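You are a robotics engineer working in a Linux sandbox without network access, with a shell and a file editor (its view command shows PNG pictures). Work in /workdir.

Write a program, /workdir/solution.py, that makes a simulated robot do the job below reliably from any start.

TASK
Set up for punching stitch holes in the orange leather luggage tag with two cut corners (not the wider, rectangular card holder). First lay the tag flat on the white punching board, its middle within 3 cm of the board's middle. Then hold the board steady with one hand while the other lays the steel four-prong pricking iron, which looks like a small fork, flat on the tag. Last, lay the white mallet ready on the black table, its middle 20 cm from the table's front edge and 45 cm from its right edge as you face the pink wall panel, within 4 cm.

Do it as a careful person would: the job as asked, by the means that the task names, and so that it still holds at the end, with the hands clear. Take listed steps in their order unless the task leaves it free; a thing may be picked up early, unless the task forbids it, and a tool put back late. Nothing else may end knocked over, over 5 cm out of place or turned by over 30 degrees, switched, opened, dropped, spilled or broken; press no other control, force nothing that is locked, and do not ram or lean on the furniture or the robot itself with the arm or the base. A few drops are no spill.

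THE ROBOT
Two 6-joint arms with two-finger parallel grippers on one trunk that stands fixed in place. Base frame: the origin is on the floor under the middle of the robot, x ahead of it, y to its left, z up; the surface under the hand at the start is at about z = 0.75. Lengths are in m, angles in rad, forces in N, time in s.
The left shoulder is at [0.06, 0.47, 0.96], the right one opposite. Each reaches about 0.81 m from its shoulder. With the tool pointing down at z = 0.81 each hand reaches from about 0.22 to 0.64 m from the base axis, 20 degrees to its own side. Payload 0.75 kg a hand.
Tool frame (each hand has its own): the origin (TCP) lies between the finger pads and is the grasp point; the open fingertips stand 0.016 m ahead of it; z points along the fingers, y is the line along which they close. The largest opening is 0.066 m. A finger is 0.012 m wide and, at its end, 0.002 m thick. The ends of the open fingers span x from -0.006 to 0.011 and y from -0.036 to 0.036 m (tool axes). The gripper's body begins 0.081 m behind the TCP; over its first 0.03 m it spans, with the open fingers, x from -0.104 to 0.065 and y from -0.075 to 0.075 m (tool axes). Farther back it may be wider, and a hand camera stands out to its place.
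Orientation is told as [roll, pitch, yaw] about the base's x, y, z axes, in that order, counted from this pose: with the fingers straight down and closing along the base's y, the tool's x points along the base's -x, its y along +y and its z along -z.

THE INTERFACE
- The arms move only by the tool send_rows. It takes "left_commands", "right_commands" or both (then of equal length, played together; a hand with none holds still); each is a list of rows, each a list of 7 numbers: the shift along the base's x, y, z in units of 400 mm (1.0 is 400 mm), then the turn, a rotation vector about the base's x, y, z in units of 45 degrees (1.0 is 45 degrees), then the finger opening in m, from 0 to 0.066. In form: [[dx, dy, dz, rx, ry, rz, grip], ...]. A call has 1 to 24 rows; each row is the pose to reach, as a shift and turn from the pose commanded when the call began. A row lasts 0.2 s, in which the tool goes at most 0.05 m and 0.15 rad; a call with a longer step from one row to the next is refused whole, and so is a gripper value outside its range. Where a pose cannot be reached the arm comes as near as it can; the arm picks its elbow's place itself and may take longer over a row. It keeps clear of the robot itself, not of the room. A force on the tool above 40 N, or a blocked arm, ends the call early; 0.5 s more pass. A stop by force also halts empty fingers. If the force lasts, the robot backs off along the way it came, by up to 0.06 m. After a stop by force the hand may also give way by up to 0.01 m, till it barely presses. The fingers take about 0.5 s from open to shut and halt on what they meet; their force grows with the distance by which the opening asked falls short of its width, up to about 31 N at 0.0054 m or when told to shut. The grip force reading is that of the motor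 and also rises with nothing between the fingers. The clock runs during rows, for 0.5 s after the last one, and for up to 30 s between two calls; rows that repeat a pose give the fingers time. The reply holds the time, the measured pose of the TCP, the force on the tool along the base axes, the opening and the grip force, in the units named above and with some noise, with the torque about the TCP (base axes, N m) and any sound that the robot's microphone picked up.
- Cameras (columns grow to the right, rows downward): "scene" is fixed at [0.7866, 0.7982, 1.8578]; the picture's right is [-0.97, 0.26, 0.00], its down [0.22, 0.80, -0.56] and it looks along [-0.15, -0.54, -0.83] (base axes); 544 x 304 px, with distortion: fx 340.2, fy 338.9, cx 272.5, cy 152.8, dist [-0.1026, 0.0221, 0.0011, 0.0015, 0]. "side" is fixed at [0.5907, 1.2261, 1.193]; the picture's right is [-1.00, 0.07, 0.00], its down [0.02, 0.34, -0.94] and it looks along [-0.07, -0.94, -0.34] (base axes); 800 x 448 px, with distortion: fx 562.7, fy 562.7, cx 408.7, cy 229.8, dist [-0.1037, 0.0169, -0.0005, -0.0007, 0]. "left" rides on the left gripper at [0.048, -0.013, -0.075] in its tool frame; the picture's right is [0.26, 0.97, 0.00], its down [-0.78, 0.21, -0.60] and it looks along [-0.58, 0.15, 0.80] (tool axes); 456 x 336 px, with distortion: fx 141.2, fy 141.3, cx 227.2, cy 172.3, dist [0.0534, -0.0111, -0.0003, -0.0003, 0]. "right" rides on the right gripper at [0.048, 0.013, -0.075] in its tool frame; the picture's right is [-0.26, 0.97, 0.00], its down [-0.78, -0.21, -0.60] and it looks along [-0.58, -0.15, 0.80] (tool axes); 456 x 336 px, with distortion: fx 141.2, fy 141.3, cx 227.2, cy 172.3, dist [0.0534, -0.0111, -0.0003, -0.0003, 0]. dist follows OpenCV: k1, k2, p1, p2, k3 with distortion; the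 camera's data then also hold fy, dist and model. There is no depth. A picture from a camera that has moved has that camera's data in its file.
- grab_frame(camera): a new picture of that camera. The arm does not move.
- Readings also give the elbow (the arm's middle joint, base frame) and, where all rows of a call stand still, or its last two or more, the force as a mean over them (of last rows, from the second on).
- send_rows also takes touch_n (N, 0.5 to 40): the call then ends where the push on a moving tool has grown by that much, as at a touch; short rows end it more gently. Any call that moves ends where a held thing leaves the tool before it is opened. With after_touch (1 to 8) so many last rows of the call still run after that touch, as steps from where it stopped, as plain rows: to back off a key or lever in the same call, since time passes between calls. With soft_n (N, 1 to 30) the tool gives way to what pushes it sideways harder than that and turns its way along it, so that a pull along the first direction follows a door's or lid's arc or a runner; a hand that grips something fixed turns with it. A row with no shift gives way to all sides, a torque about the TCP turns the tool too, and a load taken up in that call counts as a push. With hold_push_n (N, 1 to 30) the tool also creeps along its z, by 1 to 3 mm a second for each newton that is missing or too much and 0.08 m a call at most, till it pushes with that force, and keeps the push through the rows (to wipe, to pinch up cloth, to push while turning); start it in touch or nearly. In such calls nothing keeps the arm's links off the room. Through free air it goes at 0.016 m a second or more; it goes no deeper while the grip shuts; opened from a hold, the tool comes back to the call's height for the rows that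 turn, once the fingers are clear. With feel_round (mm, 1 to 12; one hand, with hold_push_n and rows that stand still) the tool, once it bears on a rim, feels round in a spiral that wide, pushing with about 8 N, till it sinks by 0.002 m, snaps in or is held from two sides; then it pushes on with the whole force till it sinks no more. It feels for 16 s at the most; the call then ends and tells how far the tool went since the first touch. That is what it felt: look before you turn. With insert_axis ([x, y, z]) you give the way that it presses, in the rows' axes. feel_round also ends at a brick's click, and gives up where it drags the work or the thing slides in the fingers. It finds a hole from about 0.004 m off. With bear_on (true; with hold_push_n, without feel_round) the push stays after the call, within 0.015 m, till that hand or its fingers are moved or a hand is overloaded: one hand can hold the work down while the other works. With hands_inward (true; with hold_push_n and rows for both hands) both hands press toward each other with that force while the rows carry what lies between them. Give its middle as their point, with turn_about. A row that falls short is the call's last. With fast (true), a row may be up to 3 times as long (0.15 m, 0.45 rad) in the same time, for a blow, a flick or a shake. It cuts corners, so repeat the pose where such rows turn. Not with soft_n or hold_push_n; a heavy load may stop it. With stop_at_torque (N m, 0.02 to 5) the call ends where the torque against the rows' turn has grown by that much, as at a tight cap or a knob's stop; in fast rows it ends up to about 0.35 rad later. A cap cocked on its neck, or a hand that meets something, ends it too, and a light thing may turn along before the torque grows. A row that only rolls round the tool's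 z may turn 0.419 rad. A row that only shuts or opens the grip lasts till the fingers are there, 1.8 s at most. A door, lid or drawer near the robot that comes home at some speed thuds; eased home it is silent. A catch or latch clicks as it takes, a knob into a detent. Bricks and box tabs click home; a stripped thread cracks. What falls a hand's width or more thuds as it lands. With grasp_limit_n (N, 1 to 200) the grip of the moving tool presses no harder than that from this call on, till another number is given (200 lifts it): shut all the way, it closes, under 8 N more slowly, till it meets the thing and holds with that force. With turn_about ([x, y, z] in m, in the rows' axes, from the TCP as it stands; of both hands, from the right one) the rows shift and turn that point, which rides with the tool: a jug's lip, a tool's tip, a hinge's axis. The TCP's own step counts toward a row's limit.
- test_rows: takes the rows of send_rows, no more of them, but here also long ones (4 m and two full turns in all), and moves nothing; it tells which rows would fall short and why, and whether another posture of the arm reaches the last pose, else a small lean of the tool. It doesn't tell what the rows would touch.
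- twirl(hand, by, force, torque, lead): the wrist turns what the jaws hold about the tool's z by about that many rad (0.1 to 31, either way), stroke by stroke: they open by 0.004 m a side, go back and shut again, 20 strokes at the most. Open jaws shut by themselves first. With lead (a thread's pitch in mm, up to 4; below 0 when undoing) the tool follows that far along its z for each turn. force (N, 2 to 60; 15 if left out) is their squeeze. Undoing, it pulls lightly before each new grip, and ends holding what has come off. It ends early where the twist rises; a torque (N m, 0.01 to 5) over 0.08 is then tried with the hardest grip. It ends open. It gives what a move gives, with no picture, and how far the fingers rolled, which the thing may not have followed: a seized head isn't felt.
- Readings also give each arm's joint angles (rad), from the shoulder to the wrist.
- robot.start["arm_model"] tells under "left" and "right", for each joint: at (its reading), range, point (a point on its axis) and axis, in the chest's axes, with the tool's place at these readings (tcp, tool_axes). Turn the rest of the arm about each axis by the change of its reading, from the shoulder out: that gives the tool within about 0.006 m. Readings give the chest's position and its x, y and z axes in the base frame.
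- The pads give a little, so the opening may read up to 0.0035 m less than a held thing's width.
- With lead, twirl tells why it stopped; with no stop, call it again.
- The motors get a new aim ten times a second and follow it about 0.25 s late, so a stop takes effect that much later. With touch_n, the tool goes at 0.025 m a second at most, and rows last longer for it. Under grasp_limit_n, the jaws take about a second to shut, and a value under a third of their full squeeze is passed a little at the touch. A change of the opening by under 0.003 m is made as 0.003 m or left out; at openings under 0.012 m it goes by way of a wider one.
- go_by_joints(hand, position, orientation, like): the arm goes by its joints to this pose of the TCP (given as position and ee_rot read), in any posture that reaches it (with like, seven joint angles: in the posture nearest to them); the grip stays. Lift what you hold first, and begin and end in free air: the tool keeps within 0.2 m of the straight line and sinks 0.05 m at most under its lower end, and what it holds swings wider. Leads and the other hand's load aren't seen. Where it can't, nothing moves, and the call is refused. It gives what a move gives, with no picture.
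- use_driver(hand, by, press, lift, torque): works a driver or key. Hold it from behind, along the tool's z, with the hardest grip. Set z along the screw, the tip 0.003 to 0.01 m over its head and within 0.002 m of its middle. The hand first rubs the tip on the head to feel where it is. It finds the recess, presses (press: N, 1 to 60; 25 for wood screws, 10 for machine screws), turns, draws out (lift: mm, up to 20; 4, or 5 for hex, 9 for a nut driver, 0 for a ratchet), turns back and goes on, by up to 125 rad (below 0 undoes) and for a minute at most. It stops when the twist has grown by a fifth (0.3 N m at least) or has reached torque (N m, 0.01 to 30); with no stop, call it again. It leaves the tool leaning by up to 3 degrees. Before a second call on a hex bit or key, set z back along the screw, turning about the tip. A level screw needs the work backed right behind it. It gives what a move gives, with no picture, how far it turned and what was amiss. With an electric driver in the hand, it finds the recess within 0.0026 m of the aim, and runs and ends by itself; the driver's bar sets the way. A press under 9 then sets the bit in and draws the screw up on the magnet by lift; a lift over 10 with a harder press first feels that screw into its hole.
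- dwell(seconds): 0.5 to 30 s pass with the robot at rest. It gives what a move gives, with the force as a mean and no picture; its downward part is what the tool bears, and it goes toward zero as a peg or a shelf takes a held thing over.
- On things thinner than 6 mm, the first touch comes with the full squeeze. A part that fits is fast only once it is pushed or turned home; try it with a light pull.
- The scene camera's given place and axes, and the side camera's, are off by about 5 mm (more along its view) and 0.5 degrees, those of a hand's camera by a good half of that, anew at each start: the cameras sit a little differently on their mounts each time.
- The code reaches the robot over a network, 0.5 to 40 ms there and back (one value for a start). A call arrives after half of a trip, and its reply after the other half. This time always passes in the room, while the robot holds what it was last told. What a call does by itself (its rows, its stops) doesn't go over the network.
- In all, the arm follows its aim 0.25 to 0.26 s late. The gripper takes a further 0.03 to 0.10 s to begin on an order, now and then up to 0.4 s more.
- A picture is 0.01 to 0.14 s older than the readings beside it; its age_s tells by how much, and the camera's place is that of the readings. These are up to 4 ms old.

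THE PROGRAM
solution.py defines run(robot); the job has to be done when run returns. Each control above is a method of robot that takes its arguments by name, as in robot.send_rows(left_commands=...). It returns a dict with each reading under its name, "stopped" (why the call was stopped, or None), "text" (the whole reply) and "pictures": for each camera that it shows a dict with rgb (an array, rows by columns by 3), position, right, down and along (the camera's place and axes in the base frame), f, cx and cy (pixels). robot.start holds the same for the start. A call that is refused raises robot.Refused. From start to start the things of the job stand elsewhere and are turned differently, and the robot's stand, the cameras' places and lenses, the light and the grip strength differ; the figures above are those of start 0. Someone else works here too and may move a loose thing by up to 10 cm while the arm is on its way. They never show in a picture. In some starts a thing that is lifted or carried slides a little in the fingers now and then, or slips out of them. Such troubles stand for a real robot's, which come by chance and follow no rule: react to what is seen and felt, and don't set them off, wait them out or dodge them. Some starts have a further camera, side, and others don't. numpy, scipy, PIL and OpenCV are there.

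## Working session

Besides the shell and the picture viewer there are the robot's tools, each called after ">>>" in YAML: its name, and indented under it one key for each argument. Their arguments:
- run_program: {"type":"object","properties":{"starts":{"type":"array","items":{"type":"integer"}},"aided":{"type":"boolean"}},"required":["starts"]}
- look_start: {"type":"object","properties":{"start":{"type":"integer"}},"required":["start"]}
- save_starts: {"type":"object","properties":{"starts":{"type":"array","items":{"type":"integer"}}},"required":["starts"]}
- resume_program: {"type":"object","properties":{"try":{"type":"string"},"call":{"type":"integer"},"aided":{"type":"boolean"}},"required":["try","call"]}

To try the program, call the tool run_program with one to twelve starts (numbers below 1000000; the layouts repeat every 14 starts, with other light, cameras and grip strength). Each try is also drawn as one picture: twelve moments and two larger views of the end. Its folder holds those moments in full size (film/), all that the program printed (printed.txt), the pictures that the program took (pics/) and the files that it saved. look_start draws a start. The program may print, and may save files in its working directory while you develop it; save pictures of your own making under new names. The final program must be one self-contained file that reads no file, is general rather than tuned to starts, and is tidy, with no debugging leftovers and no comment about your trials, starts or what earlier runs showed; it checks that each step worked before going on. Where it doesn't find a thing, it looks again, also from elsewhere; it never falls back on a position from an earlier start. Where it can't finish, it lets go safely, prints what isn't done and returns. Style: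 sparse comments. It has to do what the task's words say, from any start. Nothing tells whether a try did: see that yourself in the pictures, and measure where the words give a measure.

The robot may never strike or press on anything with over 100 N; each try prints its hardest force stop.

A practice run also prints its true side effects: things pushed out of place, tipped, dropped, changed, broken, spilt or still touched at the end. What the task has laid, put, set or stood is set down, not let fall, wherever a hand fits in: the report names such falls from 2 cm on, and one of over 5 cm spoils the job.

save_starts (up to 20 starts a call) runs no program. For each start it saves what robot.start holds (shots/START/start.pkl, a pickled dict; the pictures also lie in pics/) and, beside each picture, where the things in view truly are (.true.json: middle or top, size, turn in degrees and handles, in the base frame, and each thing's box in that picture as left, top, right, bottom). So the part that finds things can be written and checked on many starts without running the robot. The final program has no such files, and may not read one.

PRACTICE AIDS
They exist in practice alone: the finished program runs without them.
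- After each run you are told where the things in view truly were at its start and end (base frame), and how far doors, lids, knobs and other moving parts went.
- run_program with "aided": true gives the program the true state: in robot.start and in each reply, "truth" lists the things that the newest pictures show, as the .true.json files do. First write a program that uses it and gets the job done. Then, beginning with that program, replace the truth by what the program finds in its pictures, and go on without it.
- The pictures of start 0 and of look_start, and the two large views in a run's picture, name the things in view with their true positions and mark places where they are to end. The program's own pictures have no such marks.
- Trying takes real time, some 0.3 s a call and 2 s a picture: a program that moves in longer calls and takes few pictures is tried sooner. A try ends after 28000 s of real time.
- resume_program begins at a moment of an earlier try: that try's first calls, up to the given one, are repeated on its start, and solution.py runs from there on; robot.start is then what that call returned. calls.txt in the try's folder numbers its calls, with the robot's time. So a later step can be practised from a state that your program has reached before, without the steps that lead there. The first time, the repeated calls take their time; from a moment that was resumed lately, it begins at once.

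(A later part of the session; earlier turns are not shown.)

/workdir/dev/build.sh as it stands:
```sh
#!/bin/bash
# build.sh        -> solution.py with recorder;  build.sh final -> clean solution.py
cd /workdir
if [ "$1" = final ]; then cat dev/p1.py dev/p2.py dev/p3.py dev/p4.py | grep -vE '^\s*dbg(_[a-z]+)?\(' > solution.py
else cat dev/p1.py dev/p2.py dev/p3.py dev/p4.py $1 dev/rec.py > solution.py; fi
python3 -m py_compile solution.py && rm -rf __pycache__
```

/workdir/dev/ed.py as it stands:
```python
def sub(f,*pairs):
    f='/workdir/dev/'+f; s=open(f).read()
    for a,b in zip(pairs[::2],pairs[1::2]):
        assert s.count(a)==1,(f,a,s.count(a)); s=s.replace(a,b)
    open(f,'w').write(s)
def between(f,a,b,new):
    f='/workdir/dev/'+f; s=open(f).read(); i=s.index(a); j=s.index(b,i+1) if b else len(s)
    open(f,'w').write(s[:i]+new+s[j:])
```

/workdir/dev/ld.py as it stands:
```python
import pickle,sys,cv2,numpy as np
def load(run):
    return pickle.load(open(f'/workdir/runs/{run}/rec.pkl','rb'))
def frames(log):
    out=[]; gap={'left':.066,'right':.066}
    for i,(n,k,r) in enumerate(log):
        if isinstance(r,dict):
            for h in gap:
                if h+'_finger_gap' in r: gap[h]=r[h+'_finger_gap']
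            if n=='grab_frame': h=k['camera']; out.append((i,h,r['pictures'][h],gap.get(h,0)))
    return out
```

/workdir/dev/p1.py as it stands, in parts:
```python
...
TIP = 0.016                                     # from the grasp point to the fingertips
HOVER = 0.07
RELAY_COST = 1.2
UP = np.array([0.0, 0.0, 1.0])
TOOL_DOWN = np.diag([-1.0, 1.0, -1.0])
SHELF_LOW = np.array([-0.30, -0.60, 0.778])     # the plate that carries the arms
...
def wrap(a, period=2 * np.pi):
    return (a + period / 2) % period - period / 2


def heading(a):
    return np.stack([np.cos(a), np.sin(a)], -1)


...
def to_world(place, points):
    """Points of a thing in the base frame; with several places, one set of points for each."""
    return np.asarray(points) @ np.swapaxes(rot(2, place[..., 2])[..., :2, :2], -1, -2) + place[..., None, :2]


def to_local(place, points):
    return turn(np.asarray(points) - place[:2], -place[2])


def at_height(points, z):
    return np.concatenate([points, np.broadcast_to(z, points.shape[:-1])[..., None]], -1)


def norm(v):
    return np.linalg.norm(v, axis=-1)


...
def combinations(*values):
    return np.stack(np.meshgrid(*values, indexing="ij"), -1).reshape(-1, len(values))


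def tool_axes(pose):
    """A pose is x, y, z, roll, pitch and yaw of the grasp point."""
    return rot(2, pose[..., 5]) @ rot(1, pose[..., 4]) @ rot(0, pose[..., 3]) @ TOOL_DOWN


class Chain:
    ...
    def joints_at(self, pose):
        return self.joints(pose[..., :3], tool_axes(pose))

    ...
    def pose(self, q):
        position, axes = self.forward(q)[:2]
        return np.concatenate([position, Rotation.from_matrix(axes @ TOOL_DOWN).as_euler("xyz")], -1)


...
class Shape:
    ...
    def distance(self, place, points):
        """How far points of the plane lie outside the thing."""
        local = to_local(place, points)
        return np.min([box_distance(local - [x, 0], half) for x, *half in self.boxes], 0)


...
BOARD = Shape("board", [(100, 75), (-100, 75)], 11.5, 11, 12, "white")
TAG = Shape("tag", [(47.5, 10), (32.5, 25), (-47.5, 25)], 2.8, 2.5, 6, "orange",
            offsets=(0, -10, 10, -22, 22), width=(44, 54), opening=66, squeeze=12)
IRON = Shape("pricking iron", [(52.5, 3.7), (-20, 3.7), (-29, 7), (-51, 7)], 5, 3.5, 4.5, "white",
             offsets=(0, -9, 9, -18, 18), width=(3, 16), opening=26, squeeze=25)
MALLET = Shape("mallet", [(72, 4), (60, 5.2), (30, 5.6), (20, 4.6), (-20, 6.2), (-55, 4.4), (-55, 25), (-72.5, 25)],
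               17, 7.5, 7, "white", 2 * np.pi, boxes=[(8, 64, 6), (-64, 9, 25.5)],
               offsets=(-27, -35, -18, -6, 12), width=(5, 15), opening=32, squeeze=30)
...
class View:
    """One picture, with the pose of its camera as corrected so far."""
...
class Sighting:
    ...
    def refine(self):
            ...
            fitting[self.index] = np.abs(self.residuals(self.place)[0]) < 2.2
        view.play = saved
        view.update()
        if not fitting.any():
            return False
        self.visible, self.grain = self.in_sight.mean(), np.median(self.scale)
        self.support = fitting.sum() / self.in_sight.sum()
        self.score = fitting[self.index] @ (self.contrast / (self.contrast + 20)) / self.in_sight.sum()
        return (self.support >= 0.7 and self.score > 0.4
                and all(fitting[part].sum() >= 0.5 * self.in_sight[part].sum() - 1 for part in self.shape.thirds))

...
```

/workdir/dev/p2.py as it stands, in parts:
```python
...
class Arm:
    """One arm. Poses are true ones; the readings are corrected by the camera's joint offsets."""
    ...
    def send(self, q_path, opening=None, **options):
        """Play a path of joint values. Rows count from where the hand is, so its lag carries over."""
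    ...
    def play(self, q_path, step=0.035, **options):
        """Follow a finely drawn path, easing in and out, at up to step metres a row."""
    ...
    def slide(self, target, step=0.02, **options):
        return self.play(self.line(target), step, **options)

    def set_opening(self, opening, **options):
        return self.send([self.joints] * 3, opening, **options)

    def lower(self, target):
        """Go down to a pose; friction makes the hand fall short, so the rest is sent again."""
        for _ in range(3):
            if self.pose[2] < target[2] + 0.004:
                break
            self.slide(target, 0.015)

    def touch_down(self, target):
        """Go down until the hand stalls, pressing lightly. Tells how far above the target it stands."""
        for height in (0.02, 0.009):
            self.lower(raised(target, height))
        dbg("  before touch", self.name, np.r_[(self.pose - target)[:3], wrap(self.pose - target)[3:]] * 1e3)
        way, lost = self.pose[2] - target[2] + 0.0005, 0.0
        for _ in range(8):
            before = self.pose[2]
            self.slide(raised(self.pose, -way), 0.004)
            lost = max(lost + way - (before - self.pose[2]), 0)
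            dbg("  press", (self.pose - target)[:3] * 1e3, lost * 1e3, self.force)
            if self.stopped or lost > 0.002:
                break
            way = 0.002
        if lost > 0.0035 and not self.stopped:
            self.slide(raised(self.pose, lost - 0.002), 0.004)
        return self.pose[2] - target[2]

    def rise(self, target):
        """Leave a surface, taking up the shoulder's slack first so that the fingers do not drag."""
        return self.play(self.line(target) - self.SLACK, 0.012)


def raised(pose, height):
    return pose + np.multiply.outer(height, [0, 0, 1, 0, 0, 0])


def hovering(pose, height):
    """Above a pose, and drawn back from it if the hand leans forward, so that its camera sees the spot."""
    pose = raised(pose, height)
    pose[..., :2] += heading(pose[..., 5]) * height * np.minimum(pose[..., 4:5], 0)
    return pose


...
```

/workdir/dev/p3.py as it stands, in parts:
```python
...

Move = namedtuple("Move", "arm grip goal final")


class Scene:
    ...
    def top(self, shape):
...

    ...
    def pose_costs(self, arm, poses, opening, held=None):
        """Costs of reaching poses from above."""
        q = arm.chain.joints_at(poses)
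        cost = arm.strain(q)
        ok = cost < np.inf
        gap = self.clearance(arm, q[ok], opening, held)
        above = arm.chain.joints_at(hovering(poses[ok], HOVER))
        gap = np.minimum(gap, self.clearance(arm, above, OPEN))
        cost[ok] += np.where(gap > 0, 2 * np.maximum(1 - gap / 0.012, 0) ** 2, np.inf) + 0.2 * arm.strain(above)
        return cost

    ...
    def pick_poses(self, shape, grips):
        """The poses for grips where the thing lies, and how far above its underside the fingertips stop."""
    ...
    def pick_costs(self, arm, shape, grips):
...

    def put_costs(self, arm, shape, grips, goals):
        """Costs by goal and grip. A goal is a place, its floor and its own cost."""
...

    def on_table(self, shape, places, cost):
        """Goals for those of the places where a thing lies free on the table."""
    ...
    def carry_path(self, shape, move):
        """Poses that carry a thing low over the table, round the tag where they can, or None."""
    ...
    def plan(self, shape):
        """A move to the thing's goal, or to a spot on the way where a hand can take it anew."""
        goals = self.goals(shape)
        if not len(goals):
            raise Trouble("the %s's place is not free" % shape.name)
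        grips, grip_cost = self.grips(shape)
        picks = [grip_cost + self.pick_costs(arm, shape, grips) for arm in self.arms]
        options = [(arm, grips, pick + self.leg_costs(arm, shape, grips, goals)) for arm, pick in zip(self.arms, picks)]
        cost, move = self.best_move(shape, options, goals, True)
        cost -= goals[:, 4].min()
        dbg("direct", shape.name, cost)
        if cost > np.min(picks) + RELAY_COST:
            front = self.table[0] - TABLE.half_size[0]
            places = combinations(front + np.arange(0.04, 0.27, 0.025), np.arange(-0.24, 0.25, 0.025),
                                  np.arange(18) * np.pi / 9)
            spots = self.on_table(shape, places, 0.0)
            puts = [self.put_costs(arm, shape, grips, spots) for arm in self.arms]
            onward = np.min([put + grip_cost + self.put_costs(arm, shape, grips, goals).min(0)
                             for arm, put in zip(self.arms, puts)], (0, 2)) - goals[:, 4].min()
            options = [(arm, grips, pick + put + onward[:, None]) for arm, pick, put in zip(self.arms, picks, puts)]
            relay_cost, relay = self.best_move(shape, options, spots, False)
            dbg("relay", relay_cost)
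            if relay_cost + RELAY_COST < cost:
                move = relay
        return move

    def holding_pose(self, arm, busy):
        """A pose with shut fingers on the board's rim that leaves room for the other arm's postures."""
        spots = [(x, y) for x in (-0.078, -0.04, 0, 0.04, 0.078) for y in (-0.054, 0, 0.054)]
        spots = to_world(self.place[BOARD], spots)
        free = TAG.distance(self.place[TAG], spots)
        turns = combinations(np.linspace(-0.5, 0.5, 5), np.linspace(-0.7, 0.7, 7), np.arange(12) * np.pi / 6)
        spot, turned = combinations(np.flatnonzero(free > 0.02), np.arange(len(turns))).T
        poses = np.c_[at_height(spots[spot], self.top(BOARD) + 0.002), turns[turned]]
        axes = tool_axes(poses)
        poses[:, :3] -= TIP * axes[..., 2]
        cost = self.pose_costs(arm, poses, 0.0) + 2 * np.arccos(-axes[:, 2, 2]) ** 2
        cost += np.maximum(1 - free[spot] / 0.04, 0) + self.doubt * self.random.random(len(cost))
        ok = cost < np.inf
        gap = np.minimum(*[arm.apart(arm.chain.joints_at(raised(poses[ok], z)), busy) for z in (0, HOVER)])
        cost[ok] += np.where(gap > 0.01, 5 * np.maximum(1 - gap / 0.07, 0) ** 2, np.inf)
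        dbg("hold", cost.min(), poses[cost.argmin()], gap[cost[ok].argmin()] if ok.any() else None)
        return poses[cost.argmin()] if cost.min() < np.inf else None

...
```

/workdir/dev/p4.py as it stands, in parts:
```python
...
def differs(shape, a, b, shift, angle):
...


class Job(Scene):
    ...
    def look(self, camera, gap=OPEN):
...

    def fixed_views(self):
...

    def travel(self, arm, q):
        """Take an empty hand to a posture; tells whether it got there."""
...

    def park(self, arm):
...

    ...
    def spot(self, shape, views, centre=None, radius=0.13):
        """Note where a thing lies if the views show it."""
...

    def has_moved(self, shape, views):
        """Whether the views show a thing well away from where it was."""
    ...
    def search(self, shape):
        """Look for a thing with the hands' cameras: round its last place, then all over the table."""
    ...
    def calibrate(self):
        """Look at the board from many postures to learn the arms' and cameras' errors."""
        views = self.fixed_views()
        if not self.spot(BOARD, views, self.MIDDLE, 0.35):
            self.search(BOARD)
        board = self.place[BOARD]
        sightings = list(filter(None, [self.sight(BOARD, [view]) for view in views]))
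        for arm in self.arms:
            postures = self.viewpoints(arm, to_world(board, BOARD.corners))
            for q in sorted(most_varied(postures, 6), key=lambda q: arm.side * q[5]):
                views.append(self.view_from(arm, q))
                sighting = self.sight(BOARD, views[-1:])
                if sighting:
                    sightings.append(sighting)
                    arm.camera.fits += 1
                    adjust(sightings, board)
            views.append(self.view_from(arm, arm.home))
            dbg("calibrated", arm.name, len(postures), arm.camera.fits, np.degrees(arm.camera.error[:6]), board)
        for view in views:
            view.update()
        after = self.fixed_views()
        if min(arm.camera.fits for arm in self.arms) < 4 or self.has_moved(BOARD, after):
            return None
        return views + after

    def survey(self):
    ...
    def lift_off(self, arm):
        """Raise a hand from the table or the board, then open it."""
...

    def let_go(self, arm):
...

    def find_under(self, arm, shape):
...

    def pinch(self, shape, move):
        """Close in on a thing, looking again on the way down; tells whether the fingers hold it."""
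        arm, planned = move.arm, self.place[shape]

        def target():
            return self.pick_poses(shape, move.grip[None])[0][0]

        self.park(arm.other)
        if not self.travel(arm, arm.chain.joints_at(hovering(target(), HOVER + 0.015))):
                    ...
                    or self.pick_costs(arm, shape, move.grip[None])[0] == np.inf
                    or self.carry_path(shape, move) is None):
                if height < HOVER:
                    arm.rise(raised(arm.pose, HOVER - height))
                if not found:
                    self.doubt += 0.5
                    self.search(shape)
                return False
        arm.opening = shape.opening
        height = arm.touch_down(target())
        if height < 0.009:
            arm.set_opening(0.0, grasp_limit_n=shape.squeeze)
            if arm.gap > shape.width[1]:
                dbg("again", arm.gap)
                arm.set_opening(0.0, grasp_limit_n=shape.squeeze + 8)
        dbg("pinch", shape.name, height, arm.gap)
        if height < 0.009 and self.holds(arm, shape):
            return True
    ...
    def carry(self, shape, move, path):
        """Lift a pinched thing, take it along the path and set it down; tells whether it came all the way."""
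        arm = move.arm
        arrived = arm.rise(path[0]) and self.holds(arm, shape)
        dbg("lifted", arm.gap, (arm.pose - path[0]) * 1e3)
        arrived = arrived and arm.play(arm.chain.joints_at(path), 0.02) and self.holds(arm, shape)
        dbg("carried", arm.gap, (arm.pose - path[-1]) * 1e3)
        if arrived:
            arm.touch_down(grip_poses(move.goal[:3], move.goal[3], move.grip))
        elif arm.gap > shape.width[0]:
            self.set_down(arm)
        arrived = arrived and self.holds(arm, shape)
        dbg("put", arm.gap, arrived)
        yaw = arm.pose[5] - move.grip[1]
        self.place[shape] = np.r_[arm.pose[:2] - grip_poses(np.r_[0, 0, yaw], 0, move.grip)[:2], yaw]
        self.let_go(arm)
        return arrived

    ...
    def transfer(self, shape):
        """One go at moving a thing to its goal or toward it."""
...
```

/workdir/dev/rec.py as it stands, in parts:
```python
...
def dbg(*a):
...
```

```bash
cd /workdir; cat > /tmp/e.py <<'E'
import sys; sys.path.insert(0,'/workdir/dev')
from ed import *
sub('p1.py','self.score > 0.4\n','self.score > 0.5\n')
sub('p4.py','''        views = self.fixed_views()
        if not self.spot(BOARD, views, self.MIDDLE, 0.35):
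            self.search(BOARD)
        board = self.place[BOARD]
''','''        views, board = self.fixed_views(), self.place[BOARD]
''','''        for arm in self.arms:
            self.park(arm)
        for _ in range(3):
            views = self.calibrate()
            if views:
                break
            for camera in self.fixed + [arm.camera for arm in self.arms]:
                camera.error[:], camera.fits = 0, 0
''','''        cameras = self.fixed + [arm.camera for arm in self.arms]
        self.spot(BOARD, [View(camera, self.robot.start["pictures"][camera.name]) for camera in cameras],
                  self.MIDDLE, 0.35)
        for arm in self.arms:
            self.park(arm)
        for attempt in range(3):
            if attempt or BOARD not in self.place:
                self.search(BOARD)
            views = self.calibrate()
            if views:
                break
            for camera in cameras:
                camera.error[:], camera.fits = 0, 0
''')
E
python3 /tmp/e.py
cat > dev/x3.py <<'E'


def _work(self):
    self.survey()
    home=self.place[TAG].copy(); base=self.goals
    for k in range(8):
        TAG.squeeze=[12,12,31,31][k%4]
        if k%2==0: self.goals=base
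        else: self.goals=lambda shape: self.on_table(TAG,np.array([[x,y,a] for x in(.3,.33,.36) for y in(-.2,-.24,-.28) for a in np.arange(12)*np.pi/6]),0.0)
        dbg('EXP',k,TAG.squeeze)
        self.review=lambda arm:None
        self.transfer(TAG)
Job.work=_work
E
dev/build.sh dev/x3.py
```

```text
(no output)
```

>>> run_program:
  starts: [3,1,10,11]
  aided: true

```text
start 3: the program ran to its end; ended at 281 s after 214 calls; force stops 0; side effects: none; picture: runs/008_start3/film.png
truly, at the start (base frame, m): leather luggage tag middle [0.291, -0.188, 0.751], turned 0.0 degrees; punching board top [0.312, 0.074, 0.761], turned -100.0 degrees; punching board middle [0.312, 0.074, 0.756], turned -10.0 degrees; four-prong pricking iron middle [0.306, 0.254, 0.752], turned -45.0 degrees; mallet middle [0.359, 0.458, 0.757], turned 40.0 degrees; black work table top [0.61, 0.058, 0.75], turned -90.0 degrees; clear ruler middle [0.65, 0.262, 0.752], turned 151.0 degrees; lining cloth middle [0.652, 0.394, 0.756], its own corners [[0.49, 0.576, 0.75], [0.461, 0.42, 0.75], [0.722, 0.212, 0.751], [0.817, 0.415, 0.756]], 100% lying open; leather card holder middle [0.656, 0.168, 0.751], turned -69.0 degrees; double-sided tape roll middle [0.591, 0.506, 0.758], turned -90.0 degrees; pencil middle [0.674, -0.038, 0.754], turned -176.0 degrees
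truly, at the end (base frame, m): leather luggage tag middle [0.356, -0.203, 0.751], turned -30.0 degrees; punching board top [0.312, 0.091, 0.761], turned -100.0 degrees; punching board middle [0.312, 0.091, 0.756], turned -10.0 degrees; four-prong pricking iron middle [0.306, 0.254, 0.752], turned -45.0 degrees; mallet middle [0.359, 0.458, 0.757], turned 40.0 degrees; black work table top [0.61, 0.058, 0.75], turned -90.0 degrees; double-sided tape roll middle [0.591, 0.506, 0.758], turned -90.0 degrees; lining cloth middle [0.652, 0.394, 0.756], its own corners [[0.49, 0.576, 0.75], [0.461, 0.42, 0.75], [0.722, 0.212, 0.751], [0.817, 0.415, 0.756]], 100% lying open; metal bowl middle [0.67, -0.318, 0.771], turned -90.0 degrees; clear ruler middle [0.65, 0.262, 0.752], turned 151.0 degrees
Not done: the tag does not lie in the middle of the board; the pricking iron has not been laid on the tag with the board held steady; the mallet has not been laid at its place on the table.

start 1: the program ran to its end; ended at 259 s after 216 calls; force stops 0; side effects: none; picture: runs/008_start1/film.png
truly, at the start (base frame, m): leather luggage tag middle [0.284, -0.183, 0.751], turned 0.0 degrees; punching board top [0.417, 0.012, 0.761], turned 85.0 degrees; punching board middle [0.417, 0.012, 0.756], turned 175.0 degrees; four-prong pricking iron middle [0.377, 0.138, 0.752], turned 2.0 degrees; mallet middle [0.261, 0.245, 0.757], turned 168.0 degrees; black work table top [0.61, 0.008, 0.75], turned -90.0 degrees; tape backing scrap middle [0.638, -0.101, 0.75], its own corners [[0.621, -0.1, 0.75], [0.623, -0.108, 0.75], [0.652, -0.103, 0.75], [0.65, -0.096, 0.75]], 100% lying open; pencil middle [0.674, -0.088, 0.754], turned -176.0 degrees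; metal bowl middle [0.67, -0.368, 0.771], turned -90.0 degrees; thread reel middle [0.735, -0.143, 0.765], turned -115.0 degrees; leather card holder middle [0.656, 0.117, 0.751], turned -69.0 degrees; clear ruler middle [0.65, 0.212, 0.752], turned 151.0 degrees; long leather sliver middle [0.809, -0.248, 0.751], its own corners [[0.774, -0.271, 0.751], [0.778, -0.277, 0.751], [0.817, -0.251, 0.752], [0.84, -0.219, 0.752]], 100% lying open; smudged leather panel middle [0.811, -0.135, 0.751], its own corners [[0.771, -0.093, 0.751], [0.788, -0.193, 0.751], [0.846, -0.175, 0.751], [0.837, -0.078, 0.751]], 100% lying open; long leather tab middle [0.819, -0.187, 0.752], its own corners [[0.83, -0.122, 0.753], [0.764, -0.223, 0.751], [0.805, -0.251, 0.751], [0.87, -0.152, 0.753]], 100% lying open
truly, at the end (base frame, m): leather luggage tag middle [0.415, 0.012, 0.763], turned -95.0 degrees; punching board top [0.433, 0.018, 0.761], turned 85.0 degrees; punching board middle [0.433, 0.018, 0.756], turned 175.0 degrees; four-prong pricking iron middle [0.377, 0.138, 0.752], turned 2.0 degrees; mallet middle [0.261, 0.245, 0.757], turned 168.0 degrees; black work table top [0.61, 0.008, 0.75], turned -90.0 degrees; double-sided tape roll middle [0.591, 0.456, 0.758], turned -90.0 degrees; lining cloth middle [0.652, 0.344, 0.756], its own corners [[0.49, 0.526, 0.75], [0.461, 0.37, 0.75], [0.722, 0.162, 0.751], [0.818, 0.365, 0.756]], 100% lying open; metal bowl middle [0.67, -0.368, 0.771], turned -90.0 degrees; clear ruler middle [0.65, 0.212, 0.752], turned 151.0 degrees
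Not done: the pricking iron has not been laid on the tag with the board held steady; the mallet has not been laid at its place on the table.

start 10: the program ran to its end; ended at 131 s after 78 calls; force stops 0; side effects: luggage tag doesn't lie flat; picture: runs/008_start10/film.png
truly, at the start (base frame, m): leather luggage tag middle [0.316, -0.275, 0.751], turned 0.0 degrees; punching board top [0.334, -0.035, 0.761], turned -94.0 degrees; punching board middle [0.334, -0.035, 0.756], turned -4.0 degrees; four-prong pricking iron middle [0.398, 0.099, 0.752], turned 44.0 degrees; mallet middle [0.277, 0.146, 0.757], turned 122.0 degrees; black work table top [0.61, -0.042, 0.75], turned -90.0 degrees; metal bowl middle [0.67, -0.418, 0.771], turned -90.0 degrees; pencil middle [0.674, -0.138, 0.754], turned -176.0 degrees; thread reel middle [0.735, -0.193, 0.765], turned -115.0 degrees
truly, at the end (base frame, m): leather luggage tag middle [0.334, -0.119, 0.759], turned -15.0 degrees; punching board top [0.335, -0.029, 0.761], turned -94.0 degrees; punching board middle [0.335, -0.029, 0.756], turned -4.0 degrees; four-prong pricking iron middle [0.398, 0.099, 0.752], turned 44.0 degrees; mallet middle [0.277, 0.146, 0.757], turned 122.0 degrees; black work table top [0.61, -0.042, 0.75], turned -90.0 degrees; double-sided tape roll middle [0.591, 0.406, 0.758], turned -90.0 degrees; lining cloth middle [0.652, 0.294, 0.756], its own corners [[0.49, 0.476, 0.75], [0.461, 0.32, 0.75], [0.722, 0.112, 0.751], [0.818, 0.315, 0.756]], 100% lying open; metal bowl middle [0.67, -0.418, 0.771], turned -90.0 degrees
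Stopped: the tag lies where the fingers cannot take it
Not done: the tag does not lie in the middle of the board; the pricking iron has not been laid on the tag with the board held steady; the mallet has not been laid at its place on the table.

start 11: the program ran to its end; ended at 239 s after 172 calls; force stops 1, the hardest at 57 N; side effects: luggage tag doesn't lie flat; picture: runs/008_start11/film.png
truly, at the start (base frame, m): leather luggage tag middle [0.263, -0.147, 0.751], turned 0.0 degrees; punching board top [0.37, 0.06, 0.761], turned -90.0 degrees; punching board middle [0.37, 0.06, 0.756], turned 0.0 degrees; four-prong pricking iron middle [0.314, 0.183, 0.752], turned 23.0 degrees; mallet middle [0.368, 0.355, 0.757], turned 120.0 degrees; black work table top [0.61, 0.058, 0.75], turned -90.0 degrees; tape backing scrap middle [0.638, -0.051, 0.75], its own corners [[0.621, -0.05, 0.75], [0.623, -0.058, 0.75], [0.652, -0.053, 0.75], [0.65, -0.046, 0.75]], 100% lying open; pencil middle [0.674, -0.038, 0.754], turned -176.0 degrees; metal bowl middle [0.67, -0.318, 0.771], turned -90.0 degrees; thread reel middle [0.735, -0.093, 0.765], turned -115.0 degrees; knotted trimming middle [0.731, -0.056, 0.752], turned -90.0 degrees; leather card holder middle [0.656, 0.167, 0.751], turned -69.0 degrees; clear ruler middle [0.65, 0.262, 0.752], turned 151.0 degrees
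truly, at the end (base frame, m): leather luggage tag middle [0.358, -0.02, 0.762], turned 21.0 degrees; punching board top [0.37, 0.061, 0.761], turned -90.0 degrees; punching board middle [0.37, 0.061, 0.756], turned 0.0 degrees; four-prong pricking iron middle [0.314, 0.183, 0.752], turned 23.0 degrees; mallet middle [0.368, 0.355, 0.757], turned 120.0 degrees; black work table top [0.61, 0.058, 0.75], turned -90.0 degrees; double-sided tape roll middle [0.591, 0.506, 0.758], turned -90.0 degrees; lining cloth middle [0.652, 0.394, 0.756], its own corners [[0.49, 0.576, 0.75], [0.461, 0.42, 0.75], [0.722, 0.212, 0.751], [0.818, 0.415, 0.756]], 100% lying open; metal bowl middle [0.67, -0.318, 0.771], turned -90.0 degrees; clear ruler middle [0.65, 0.262, 0.752], turned 151.0 degrees
Stopped: the tag lies where the fingers cannot take it
Not done: the tag does not lie in the middle of the board; the pricking iron has not been laid on the tag with the board held steady; the mallet has not been laid at its place on the table.
```

```bash
cd /workdir; for s in 3 1 10 11; do echo == $s; grep -E 'EXP|PLAN|STOPPED|pinch|lifted|carried|put |again|TRUE leather' runs/008_start$s/dbg.txt | cut -c1-130 | sed 's/the held thing left.*/LEFT/' | awk '/TRUE/{t=$0;next} {if(t&&/EXP/){print t;t=""}; print}' | grep -vE 'put .*True'; done
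```

```text
== 3
  3   5.2 TRUE leather lu [ 0.291 -0.188  0.751  0.     0.   ]
 37  61.9 EXP 0 12
 37  61.9 PLAN tag right [ 0.   0.  -0.3] [0.312 0.075 6.894 0.761 0.15 ] True
 48  85.8 pinch tag 0.0015 0.0496
 51  87.7 lifted 0.0492 [  1.369   3.377  -0.004  14.748  -9.747 -12.612]
 52  91.5 carried 0.0492 [ 3.293  1.152  4.924 24.782  0.648 -8.577]
 58  99.3 TRUE leather lu [ 0.308  0.074  0.763 35.     0.   ]
 58  99.3 EXP 1 12
 58  99.3 PLAN tag right [ 0.   0.  -0.3] [ 0.36 -0.24  5.76  0.75  0.  ] True
 70 110.2 pinch tag 0.0015 0.0492
 73 112.0 lifted 0.0492 [-0.328 -1.815 -5.274  1.895  6.595 -5.371]
 74 116.4 carried 0.0492 [ -1.37    8.688  19.244  -6.346 -42.435   7.152]
 82 125.2 TRUE leather lu [  0.354  -0.243   0.751 -30.      0.   ]
 82 125.2 EXP 2 31
 82 125.2 PLAN tag right [ 0.    0.   -0.45] [0.312 0.075 6.632 0.761 0.075] True
 92 136.0 pinch tag 0.0020 0.0488
 95 137.8 lifted 0.0488 [ 0.866  2.041 -0.764 14.061  4.252 -4.32 ]
 96 142.2 carried 0.0488 [  4.77   -0.513   6.4    25.13    0.851 -24.144]
102 150.2 TRUE leather lu [ 0.309  0.075  0.763 20.     0.   ]
102 150.2 EXP 3 31
102 150.2 PLAN tag right [ 0.    0.   -0.45] [ 0.36 -0.2   5.76  0.75  0.  ] True
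113 160.2 pinch tag 0.0018 0.0488
116 162.0 lifted 0.0488 [-0.428 -1.312 -7.106  7.171  2.938 -7.228]
117 166.0 carried 0.0488 [ -0.724   4.524  15.166  -2.188 -19.351   4.804]
125 175.1 TRUE leather lu [  0.357  -0.202   0.751 -30.      0.   ]
125 175.1 EXP 4 12
125 175.1 PLAN tag right [ 0.    0.   -0.45] [0.312 0.075 6.632 0.761 0.075] True
136 187.7 pinch tag 0.0021 0.0492
139 189.5 lifted 0.0492 [  0.372  -0.882  -1.672   4.33   -0.923 -10.926]
140 193.6 carried 0.0492 [  3.389   0.67    7.516  25.895   7.601 -17.083]
146 201.8 TRUE leather lu [ 0.312  0.075  0.763 20.     0.   ]
146 201.8 EXP 5 12
146 201.8 PLAN tag right [ 0.    0.   -0.45] [ 0.36 -0.2   5.76  0.75  0.  ] True
157 212.3 pinch tag 0.0020 0.0492
160 214.1 lifted 0.0492 [-0.819 -1.546 -6.302 -1.19   9.387 -2.849]
161 218.0 carried 0.0492 [  0.196   7.138  18.273  11.856 -31.8    -3.248]
169 227.7 TRUE leather lu [  0.357  -0.201   0.751 -30.      0.   ]
169 227.7 EXP 6 31
169 227.7 PLAN tag right [ 0.    0.   -0.45] [0.312 0.075 6.632 0.761 0.075] True
179 238.4 pinch tag 0.0020 0.0488
182 240.3 lifted 0.0488 [ 1.022  0.599 -2.142 11.23   4.175 -9.839]
183 244.1 carried 0.0488 [  3.876   1.47    7.82   25.954   4.624 -17.112]
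190 253.0 TRUE leather lu [ 0.31   0.075  0.763 20.     0.   ]
190 253.0 EXP 7 31
190 253.0 PLAN tag right [ 0.    0.   -0.45] [ 0.36 -0.2   5.76  0.75  0.  ] True
201 262.6 pinch tag 0.0018 0.0488
204 264.5 lifted 0.0488 [ 0.455 -1.594 -6.639 -3.994  7.693 -9.195]
205 268.4 carried 0.0488 [ -1.899   6.532  17.478   4.864 -26.153  11.772]
== 1
  3   5.3 TRUE leather lu [ 0.284 -0.183  0.751  0.     0.   ]
 35  52.9 EXP 0 12
 35  52.9 PLAN tag right [ 0.     3.142 -0.45 ] [0.414 0.01  4.886 0.761 0.419] True
 45  78.8 pinch tag 0.0022 0.0496
 48  80.7 lifted 0.0493 [ 0.308 -0.397 -2.303  2.166  5.378  3.923]
 49  84.0 carried 0.0493 [  2.46   -0.697   6.164 -13.551  38.67    6.489]
 57  92.3 TRUE leather lu [  0.415   0.01    0.763 -79.      0.   ]
 57  92.3 EXP 1 12
 57  92.3 PLAN tag right [ 0.     3.142 -0.45 ] [ 0.36  -0.2    5.236  0.75   0.   ] True
 68 103.3 pinch tag 0.0033 0.0493
 71 105.2 lifted 0.0493 [-0.229  1.279 -2.778 -3.393  0.145  7.86 ]
 72 108.3 carried 0.0493 [  2.206   2.676  14.227  -3.054 -28.161   1.814]
 80 117.2 TRUE leather lu [  0.365  -0.201   0.751 -59.      0.   ]
 80 117.2 EXP 2 31
 80 117.2 PLAN tag right [ 0.     3.142 -0.3  ] [0.414 0.01  4.624 0.761 0.466] True
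 93 129.5 pinch tag 0.0012 0.0486
 96 131.4 lifted 0.0486 [-0.081 -0.728 -1.109 -4.741  6.859  4.485]
 97 134.7 carried 0.0486 [  3.919   0.94    7.036 -32.      9.765  12.804]
104 142.3 TRUE leather lu [  0.414   0.012   0.763 -95.      0.   ]
104 142.3 EXP 3 31
104 142.3 PLAN tag right [ 0.     3.142 -0.3  ] [ 0.36  -0.2    4.712  0.75   0.   ] True
114 151.0 pinch tag 0.0029 0.0486
117 152.8 lifted 0.0486 [ 1.118  1.73  -2.701 -4.857 -3.118 -0.663]
118 156.0 carried 0.0486 [  0.587   3.933  16.396   6.348 -18.96    3.014]
128 165.1 TRUE leather lu [  0.362  -0.198   0.751 -89.      0.   ]
128 165.1 EXP 4 12
128 165.1 PLAN tag right [ 0.     3.142 -0.3  ] [0.414 0.01  4.624 0.761 0.466] True
140 178.4 pinch tag 0.0015 0.0493
143 180.2 lifted 0.0493 [  2.454   0.926   0.307 -12.922  -0.644   5.349]
144 183.3 carried 0.0493 [  5.408  -1.418   8.529 -25.966 -11.742   7.782]
152 192.0 TRUE leather lu [  0.414   0.012   0.763 -95.      0.   ]
152 192.0 EXP 5 12
152 192.0 PLAN tag right [ 0.     3.142 -0.3  ] [ 0.36  -0.2    4.712  0.75   0.   ] True
164 203.2 pinch tag 0.0029 0.0493
167 205.0 lifted 0.0493 [-2.449 -0.457 -7.952  4.636  3.255  0.654]
168 208.3 carried 0.0493 [  3.38    4.084  18.24   -5.04  -23.264  -1.949]
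178 218.4 TRUE leather lu [  0.363  -0.199   0.751 -89.      0.   ]
178 218.4 EXP 6 31
178 218.4 PLAN tag right [ 0.     3.142 -0.3  ] [0.414 0.01  4.624 0.761 0.466] True
188 228.2 pinch tag 0.0016 0.0486
191 230.0 lifted 0.0486 [  2.67    2.139   1.269 -13.588  -9.642   9.402]
192 233.3 carried 0.0486 [  4.425  -2.638   7.372 -27.635  -4.657   5.633]
199 241.1 TRUE leather lu [  0.416   0.011   0.763 -95.      0.   ]
199 241.1 EXP 7 31
199 241.1 PLAN tag right [ 0.     3.142 -0.3  ] [ 0.36  -0.2    4.712  0.75   0.   ] True
210 250.5 pinch tag 0.0030 0.0486
== 10
  3   5.6 TRUE leather lu [ 0.316 -0.275  0.751  0.     0.   ]
 35  56.6 EXP 0 12
 35  56.6 PLAN tag right [0. 0. 0.] [ 0.336 -0.032  5.96   0.761  0.162] True
 47  84.9 again 0.0605
 48  86.0 pinch tag -0.0009 0.0493
 51  88.0 lifted 0.0490 [-1.998  0.804 -1.978  1.894 -3.317 -5.089]
 52  91.8 STOPPED right stopped in row 14 (right hand): LEFT
 52  91.8 carried 0.0140 [  4.889  -8.428   5.689  10.251 -25.749  16.257]
 52  91.8 put 0.0140 False
 56  96.6 TRUE leather lu [  0.335  -0.083   0.763 -16.      0.   ]
 56  96.6 EXP 1 12
 56  96.6 PLAN tag right [0.    3.142 0.   ] [ 0.36 -0.2   5.76  0.75  0.  ] True
 69 114.3 pinch tag -0.0015 0.0496
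 72 116.4 lifted 0.0493 [-0.11   1.375 -0.707 -1.635  3.024 -1.056]
 73 118.9 STOPPED right stopped in row 5 (right hand): LEFT
 73 118.9 carried 0.0266 [ -9.734  56.627   5.403  -7.758   1.821 105.888]
 73 118.9 put 0.0266 False
 77 123.7 TRUE leather lu [  0.334  -0.119   0.759 -15.     15.   ]
 77 123.7 EXP 2 31
== 11
  3   5.6 TRUE leather lu [ 0.263 -0.147  0.751  0.     0.   ]
 35  59.5 EXP 0 12
 35  59.5 PLAN tag right [ 0.     3.142 -0.45 ] [0.369 0.06  4.712 0.761 0.3  ] True
 42  80.6 TRUE leather lu [ 0.315 -0.197  0.751  0.     0.   ]
 48  92.3 EXP 1 12
 48  92.3 PLAN tag right [0. 0. 0.] [ 0.3  -0.2   0.    0.75  0.  ] True
 59 105.4 pinch tag 0.0013 0.0495
 62 107.1 lifted 0.0495 [ 0.765  0.152 -0.892  3.352 -0.578 -0.746]
 63 108.9 STOPPED right stopped in row 1 (right hand): LEFT
 63 108.9 carried 0.0291 [ 2.784 -0.632  2.949  4.423 -7.825  0.476]
 63 108.9 put 0.0291 False
 67 113.3 TRUE leather lu [ 0.306 -0.199  0.751  1.     0.   ]
 67 113.3 EXP 2 31
 67 113.3 PLAN tag right [-0.01  0.   -0.3 ] [0.369 0.06  0.785 0.761 0.297] True
 77 124.6 pinch tag 0.0021 0.0490
 80 126.5 lifted 0.0488 [ 0.468  3.663  0.844 18.468  0.223 -0.592]
 81 130.3 carried 0.0488 [  2.63    0.804   3.325  17.413  -8.482 -14.067]
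 87 138.2 TRUE leather lu [ 0.367  0.061  0.763 46.     0.   ]
 87 138.2 EXP 3 31
 87 138.2 PLAN tag right [ 0.    0.   -0.45] [ 0.36 -0.2   5.76  0.75  0.  ] True
 98 148.3 pinch tag 0.0034 0.0486
101 150.2 lifted 0.0486 [ 0.201  0.923 -0.42   6.245 -2.384 -2.367]
102 153.7 carried 0.0486 [ -1.068   6.131  16.728 -30.047 -40.416  24.002]
110 162.9 TRUE leather lu [  0.359  -0.197   0.751 -29.      0.   ]
110 162.9 EXP 4 12
110 162.9 PLAN tag right [ 0.    0.   -0.45] [0.369 0.06  0.523 0.761 0.075] True
120 175.0 pinch tag 0.0024 0.0495
123 176.8 lifted 0.0495 [  1.95    2.806   0.19   21.808   1.184 -12.453]
124 179.9 STOPPED right stopped in row 10 (right hand): LEFT
124 179.9 carried 0.0286 [  -3.905  -98.074    9.706   19.206    3.815 -401.841]
124 179.9 put 0.0286 False
128 184.8 TRUE leather lu [ 0.363 -0.082  0.751  4.     0.   ]
128 184.8 EXP 5 12
128 184.8 PLAN tag right [0. 0. 0.] [ 0.3  -0.2   0.    0.75  0.  ] True
137 196.0 pinch tag 0.0016 0.0495
140 197.7 lifted 0.0495 [-1.408 -1.427 -2.072 -8.123  2.775  6.981]
141 200.1 carried 0.0495 [ 2.352  3.937 11.87  16.724 -9.49  -2.789]
152 212.2 TRUE leather lu [ 0.302 -0.199  0.751  0.     0.   ]
152 212.2 EXP 6 31
152 212.2 PLAN tag right [ 0.    0.   -0.45] [0.369 0.06  0.523 0.761 0.075] True
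162 223.3 STOPPED right stopped in row 1 (right hand): the force on the tool passed its limit at 57 N (the readings are from after
162 223.3 again 0.0600
163 224.6 pinch tag 0.0025 0.0488
166 226.5 lifted 0.0488 [ 1.494  2.2    6.581 19.588 -1.901 -5.035]
167 230.6 STOPPED right stopped in row 14 (right hand): LEFT
167 230.6 carried 0.0000 [ -4.219 -23.692   6.143  21.199  -5.1   -57.044]
167 230.6 put 0.0000 False
171 235.4 TRUE leather lu [ 0.358 -0.02   0.762 21.    16.   ]
171 235.4 EXP 7 31
```

```bash
cd /workdir; awk '$1>=152 && $1<=166' runs/008_start11/dbg.txt | cut -c1-220; python3 - <<'E'
import sys; sys.path.insert(0,'dev')
from ld import *
st,log=load('008_start11')
for i in range(157,164):
    n,k,r=log[i]; print(i+1,n,{a:(np.round(np.array(b)[:,[0,1,2,6]]*[400,400,400,1000],1).tolist() if 'commands' in a else b) for a,b in k.items()}); print('    ',r.get('right_position'),r.get('right_contact_force'),r.get('right_finger_gap'),r.get('stopped'))
E
```

```text
152 212.2 TRUE leather lu [ 0.302 -0.199  0.751  0.     0.   ]
152 212.2 spot tag right [ 0.3   -0.199 -0.002] floor 0.7500/0.7500 score 0.83 sup 1.00 vis 1.00 grain 1.1
152 212.2 EXP 6 31
152 212.2 direct tag 0.6190
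152 212.2 PLAN tag right [ 0.    0.   -0.45] [0.369 0.06  0.523 0.761 0.075] True
156 217.6 spot tag right [ 0.299 -0.201 -0.   ] floor 0.7500/0.7500 score 0.79 sup 1.00 vis 1.00 grain 1.1
158 219.2 spot tag right [ 0.3   -0.201  0.   ] floor 0.7500/0.7500 score 0.76 sup 1.00 vis 1.00 grain 0.9
160 220.9   before touch right [-0.084  0.122  8.895 -0.904  1.614  2.161]
161 222.5   press [ 1.877 -0.834  2.501] 3.0012 [-12.8  -9.   24.7]
162 223.3 STOPPED right stopped in row 1 (right hand): the force on the tool passed its limit at 57 N (the readings are from after the stop); the commanded pose is now the measured one
162 223.3 again 0.0600
163 224.6 pinch tag 0.0025 0.0488
165 224.6 has_moved board [0.    0.001 0.003]
166 226.5 lifted 0.0488 [ 1.494  2.2    6.581 19.588 -1.901 -5.035]
158 grab_frame {'camera': 'right'}
     None None None None
159 send_rows {'right_commands': [[7.7, 1.6, -4.6, 66.0], [15.3, 3.2, -9.3, 66.0]]}
     [0.2943, -0.1933, 0.7869] [-3.9, -4.3, 6.5] 0.066 None
160 send_rows {'right_commands': [[0.8, -1.1, -11.3, 66.0]]}
     [0.295, -0.1943, 0.7755] [-5.2, -5.6, 5.6] 0.066 None
161 send_rows {'right_commands': [[-0.0, 0.0, -1.1, 66.0], [-0.1, 0.0, -3.2, 66.0], [-0.2, 0.0, -6.3, 66.0], [-0.3, 0.0, -8.5, 66.0], [-0.3, 0.0, -9.5, 66.0]]}
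     [0.2967, -0.1952, 0.769] [-12.8, -9.0, 24.7] 0.066 None
162 send_rows {'right_commands': [[0.0, -0.0, 0.0, 0.0], [0.0, -0.0, 0.0, 0.0], [0.0, -0.0, 0.0, 0.0]], 'grasp_limit_n': 31}
     [0.2985, -0.1959, 0.7692] [1.9, 4.0, 0.1] 0.06 stopped in row 1 (right hand): the force on the tool passed its limit at 57 N (the readings are from after the stop); the commanded pose is now the measured one
163 send_rows {'right_commands': [[0.0, 0.0, -0.0, 0.0], [0.0, 0.0, -0.0, 0.0], [0.0, 0.0, -0.0, 0.0]], 'grasp_limit_n': 39}
     [0.2979, -0.1965, 0.769] [0.7, -1.1, -0.2] 0.0488 None
164 grab_frame {'camera': 'scene'}
     None None None None
```

```bash
cd /workdir; cat > /tmp/e.py <<'E'
import sys; sys.path.insert(0,'/workdir/dev')
from ed import *
sub('p1.py','RELAY_COST = 1.2\n','RELAY_COST = 1.2\nDRAG_COST = 2.0\n','opening=66, squeeze=12','opening=66, squeeze=20')
sub('p2.py','''        """Go down until the hand stalls, pressing lightly. Tells how far above the target it stands."""''',
'''        """Go down until the hand stalls, then take the load off. Tells how far above the target it stands."""''',
'''        if lost > 0.0035 and not self.stopped:
            self.slide(raised(self.pose, lost - 0.002), 0.004)
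''','''        if not self.stopped:
            self.slide(raised(self.pose, lost - 0.0005), 0.004)
            dbg("  eased", (self.pose - target)[:3] * 1e3, self.force)
''')
sub('p3.py','Move = namedtuple("Move", "arm grip goal final")\n','Move = namedtuple("Move", "arm grip goal final")\nDrag = namedtuple("Drag", "arm pose shift")\n')
between('p3.py','    def holding_pose(','        ok = cost < np.inf\n        gap = np.minimum(*','''    def pressing_poses(self, spots, z):
        """Poses that put the shut fingertips on the spots, by spot and attitude, and the cost of each."""
        turns = combinations(np.linspace(-0.5, 0.5, 5), np.linspace(-0.7, 0.7, 7), np.arange(12) * np.pi / 6)
        poses = np.concatenate(np.broadcast_arrays(at_height(spots, z)[:, None], turns), -1)
        axes = tool_axes(poses)
        poses[..., :3] -= TIP * axes[..., 2]
        return poses, 2 * np.arccos(-axes[..., 2, 2]) ** 2 + self.doubt * self.random.random(poses.shape[:2])

    def plan_drag(self, shape):
        """A way to slide a thing under the fingertips to where it is easier to pinch, and its cost."""
        start = self.place[shape]
        angle, length = combinations(np.arange(16) * np.pi / 8, [0.03, 0.05, 0.075, 0.1]).T
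        goals = self.on_table(shape, start + at_height(heading(angle) * length[:, None], 0.0), 5 * length)
        ways = to_world(start + np.linspace(0, 1, 6)[:, None, None] * (goals[:, :3] - start), shape.points)
        for other, place in self.place.items():
            if other is not shape:
                gap = other.distance(place, ways).min(-1)
                goals[(gap < np.minimum(gap[0], 0.005) - 0.001).any(0), 4] = np.inf
        grips, grip_cost = self.grips(shape)
        onward = np.min([grip_cost + self.put_costs(arm, shape, grips, goals) for arm in self.arms], (0, 2))
        across = np.unique(max(shape.width[0] / 2 - 0.009, 0) * np.array([-1, 0, 1]))
        local = combinations(np.linspace(-0.75, 0.75, 5) * shape.half_size[0], across)
        spots = to_world(start, local)
        poses, cost = self.pressing_poses(spots, self.floor[shape] + shape.rim)
        beside = np.clip(1 - BOARD.distance(self.place[BOARD], spots) / 0.025, 0, 1)
        cost += ((norm(local) / 0.05) ** 2 + 2 * beside ** 2)[:, None] + 0.5 * np.cos(poses[..., 5] - start[2]) ** 2
        poses, cost = poses.reshape(-1, 6), cost.ravel()
        least, best = np.inf, None
        for arm in self.arms:
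            pressing = cost + self.pose_costs(arm, poses, 0.0, shape)
            good = np.argsort(pressing)[:200]
            for k in np.argsort(onward)[:10]:
                shift = np.r_[goals[k, :2] - start[:2], 0, 0, 0, 0]
                total = onward[k] + pressing[good] + self.pose_costs(arm, poses[good] + shift, 0.0, shape)
                if total.min() < least:
                    least, best = total.min(), Drag(arm, poses[good[total.argmin()]], shift)
        return least, best

    def holding_pose(self, arm, busy):
        """A pose with shut fingers on the board's rim that leaves room for the other arm's postures."""
        spots = to_world(self.place[BOARD], combinations([-0.078, -0.04, 0, 0.04, 0.078], [-0.054, 0, 0.054]))
        free = TAG.distance(self.place[TAG], spots)
        poses, cost = self.pressing_poses(spots, self.top(BOARD) + 0.002)
        cost += np.where(free > 0.02, np.maximum(1 - free / 0.04, 0), np.inf)[:, None]
        poses = poses.reshape(-1, 6)
        cost = cost.ravel() + self.pose_costs(arm, poses, 0.0)
''')
sub('p3.py','''        """A move to the thing's goal, or to a spot on the way where a hand can take it anew."""''',
'''        """A move to the thing's goal, or to a spot on the way where a hand can take it anew, or a drag."""''',
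'''                move = relay
        return move
''','''                move = relay
        hardship = np.min(picks) + self.doubt if move else np.inf
        if hardship > DRAG_COST:
            drag_cost, drag = self.plan_drag(shape)
            dbg("drag?", hardship, drag_cost)
            if drag_cost + DRAG_COST < hardship:
                return drag
        return move
''')
between('p4.py','    def pinch(','        arm.opening = shape.opening\n','''    def close_in(self, shape, arm, target):
        """Lower the open hand toward the pose that target gives; tells whether the thing still lies as planned."""
        planned = self.place[shape]
        self.park(arm.other)
        if not self.travel(arm, arm.chain.joints_at(hovering(target(), HOVER + 0.015))):
            self.doubt += 1
            return False
        for height in (HOVER, 0.03):
            arm.lower(hovering(target(), height))
            views = [self.look(arm.camera, arm.gap)]
            found = self.spot(shape, views)
            if shape is not MALLET and norm(self.place[MALLET][:2] - self.place[shape][:2]) < 0.15:
                self.has_moved(MALLET, views)
            if not found or differs(shape, planned, self.place[shape], 0.02, 0.2):
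                if height < HOVER:
                    self.lift_off(arm)
                if not found:
                    self.doubt += 0.5
                    self.search(shape)
                return False
        return True

    def drag(self, shape, drag):
        """Slide a thing over the table under the shut fingertips."""
        arm, planned = drag.arm, self.place[shape]

        def target():
            return np.r_[to_world(self.place[shape], to_local(planned, [drag.pose[:2]]))[0], drag.pose[2:]]

        if not self.close_in(shape, arm, target):
            return
        arm.set_opening(0.0)
        height = arm.touch_down(target())
        dbg("DRAG", shape.name, arm.name, drag.pose, drag.shift, height)
        if height < 0.009:
            arm.send([arm.joints] * 4, hold_push_n=4, insert_axis=[0, 0, -1])
            dbg("pressed", (arm.pose - target())[:3] * 1e3, arm.force)
            arm.slide(arm.pose + drag.shift, 0.004, hold_push_n=4, insert_axis=[0, 0, -1])
            dbg("dragged", (arm.pose - target() - drag.shift)[:3] * 1e3, arm.force)
        self.lift_off(arm)
        self.find_under(arm, shape)
        self.doubt = 0.0 if differs(shape, planned, self.place[shape], 0.015, 0.3) else self.doubt + 1
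        self.has_moved(BOARD, [self.look(arm.camera, arm.gap)])

    def pinch(self, shape, move):
        """Tells whether the fingers hold the thing."""
        arm = move.arm

        def target():
            return self.pick_poses(shape, move.grip[None])[0][0]

        if not self.close_in(shape, arm, target):
            return False
        if self.pick_costs(arm, shape, move.grip[None])[0] == np.inf or self.carry_path(shape, move) is None:
            self.doubt += 0.5
            self.lift_off(arm)
            return False
''')
sub('p4.py','''        arm = move.arm
        dbg("PLAN"''','''        if isinstance(move, Drag):
            self.drag(shape, move)
            return
        arm = move.arm
        dbg("PLAN"''')
E
python3 /tmp/e.py
cat > dev/x4.py <<'E'


def _work(self):
    self.survey(); self.review=lambda arm:None
    for shape in (TAG,IRON,MALLET):
        c,d=self.plan_drag(shape); dbg('EXP',shape.name,c)
        if d: self.drag(shape,d)
    base=self.goals
    for shape,k in ((TAG,0),(TAG,1),(IRON,0)):
        B=self.place[BOARD]; near=1 if abs(wrap(B[2]))<1.6 else -1
        if shape is TAG: c=combinations([-.03,0,.03],[-(.075+[.012,.018][k])*near],np.array([0,np.pi])+[0.05,.6][k])
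        else: c=combinations([-.03,0,.03],[(.075+.008)*near],np.array([0,np.pi])+.35)
        self.goals=lambda s:np.c_[to_world(B,c[:,:2]),c[:,2]+B[2],np.full(len(c),self.top(BOARD)),np.zeros(len(c))]
        td=Arm.touch_down
        for _ in range(3):
            m=self.plan(shape)
            if m is None: break
            if isinstance(m,Drag): self.drag(shape,m); continue
            if not self.pinch(shape,m): continue
            p=self.carry_path(shape,m); a=m.arm; a.rise(p[0]); a.play(a.chain.joints_at(p),.02); a.lower(raised(p[-1],-.008)); self.place[shape]=m.goal[:3].copy(); self.let_go(a)
            dbg('DATA',shape.name)
            self.find_under(a,shape)
            if m.final: break
        self.goals=base
        dbg('EXP straddle',shape.name,k)
        if shape is IRON:
            self.place[TAG]=self.place[TAG]; c,d=self.plan_drag(shape); self.drag(shape,d); break
        m=self.plan(shape); dbg('would',type(m).__name__)
        c,d=self.plan_drag(shape)
        if d: self.drag(shape,d)
Job.work=_work
E
dev/build.sh dev/x4.py; cd dev; cat tp.py | head -40
```

```text
from base import *
st=pickle.load(open('/workdir/shots/0/start.pkl','rb'))
def sim(s,jit=None,verbose=True):
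    T=truth(s); arms=mkarms(st); S=Scene(arms); t=T['black work table_top']['top']; S.table=np.array([t[0],t[1]-.008,0])
    for sh in NM: S.place[sh]=tplace(T,sh); S.floor[sh]=TABLE_Z
    if jit: jit(S)
    out=[];bad=False
    for sh in(TAG,IRON,MALLET):
        for k in range(3):
            t0=time.time()
            try: m=S.plan(sh)
            except Trouble: m=None
            if m is None: out.append(sh.name+' NONE'); bad=True; break
            P=S.carry_path(sh,m); q=m.arm.chain.joints_at(P)
            o='%s %s o%d l%.2f e%.2f/%.2f'%(sh.name[:2],m.arm.name[0].upper(),m.grip[0]*1e3,m.grip[2],q[0,2],q[-1,2])
            if not m.final: o+=' via(%.2f %.2f %d)'%(*m.goal[:2],np.degrees(m.goal[2]))
            elif sh is TAG: o+=' y%d d%d'%(np.degrees(wrap(m.goal[2])),norm(m.goal[:2]-S.place[BOARD][:2])*1e3)
            if sh is IRON and m.final:
                h=S.holding_pose(m.arm.other,np.vstack([q[::2],m.arm.chain.joints_at(raised(P[-1],HOVER))]))
                if h is None: bad=True; o+=' NOHOLD'
                else: qh=m.arm.other.chain.joints_at(h); o+=' hold(e%.2f gap%d)'%(qh[2],m.arm.other.apart(qh,q)*1e3)
            out.append(o+' %.0fs'%(time.time()-t0)*(time.time()-t0>1.5))
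            S.place[sh]=m.goal[:3].copy(); S.floor[sh]=m.goal[3]
            if m.final: break
        else: bad=True
    if verbose or bad: print(s,' | '.join(out))
    return bad
if __name__=='__main__':
    for s in range(14): sim(s)
```

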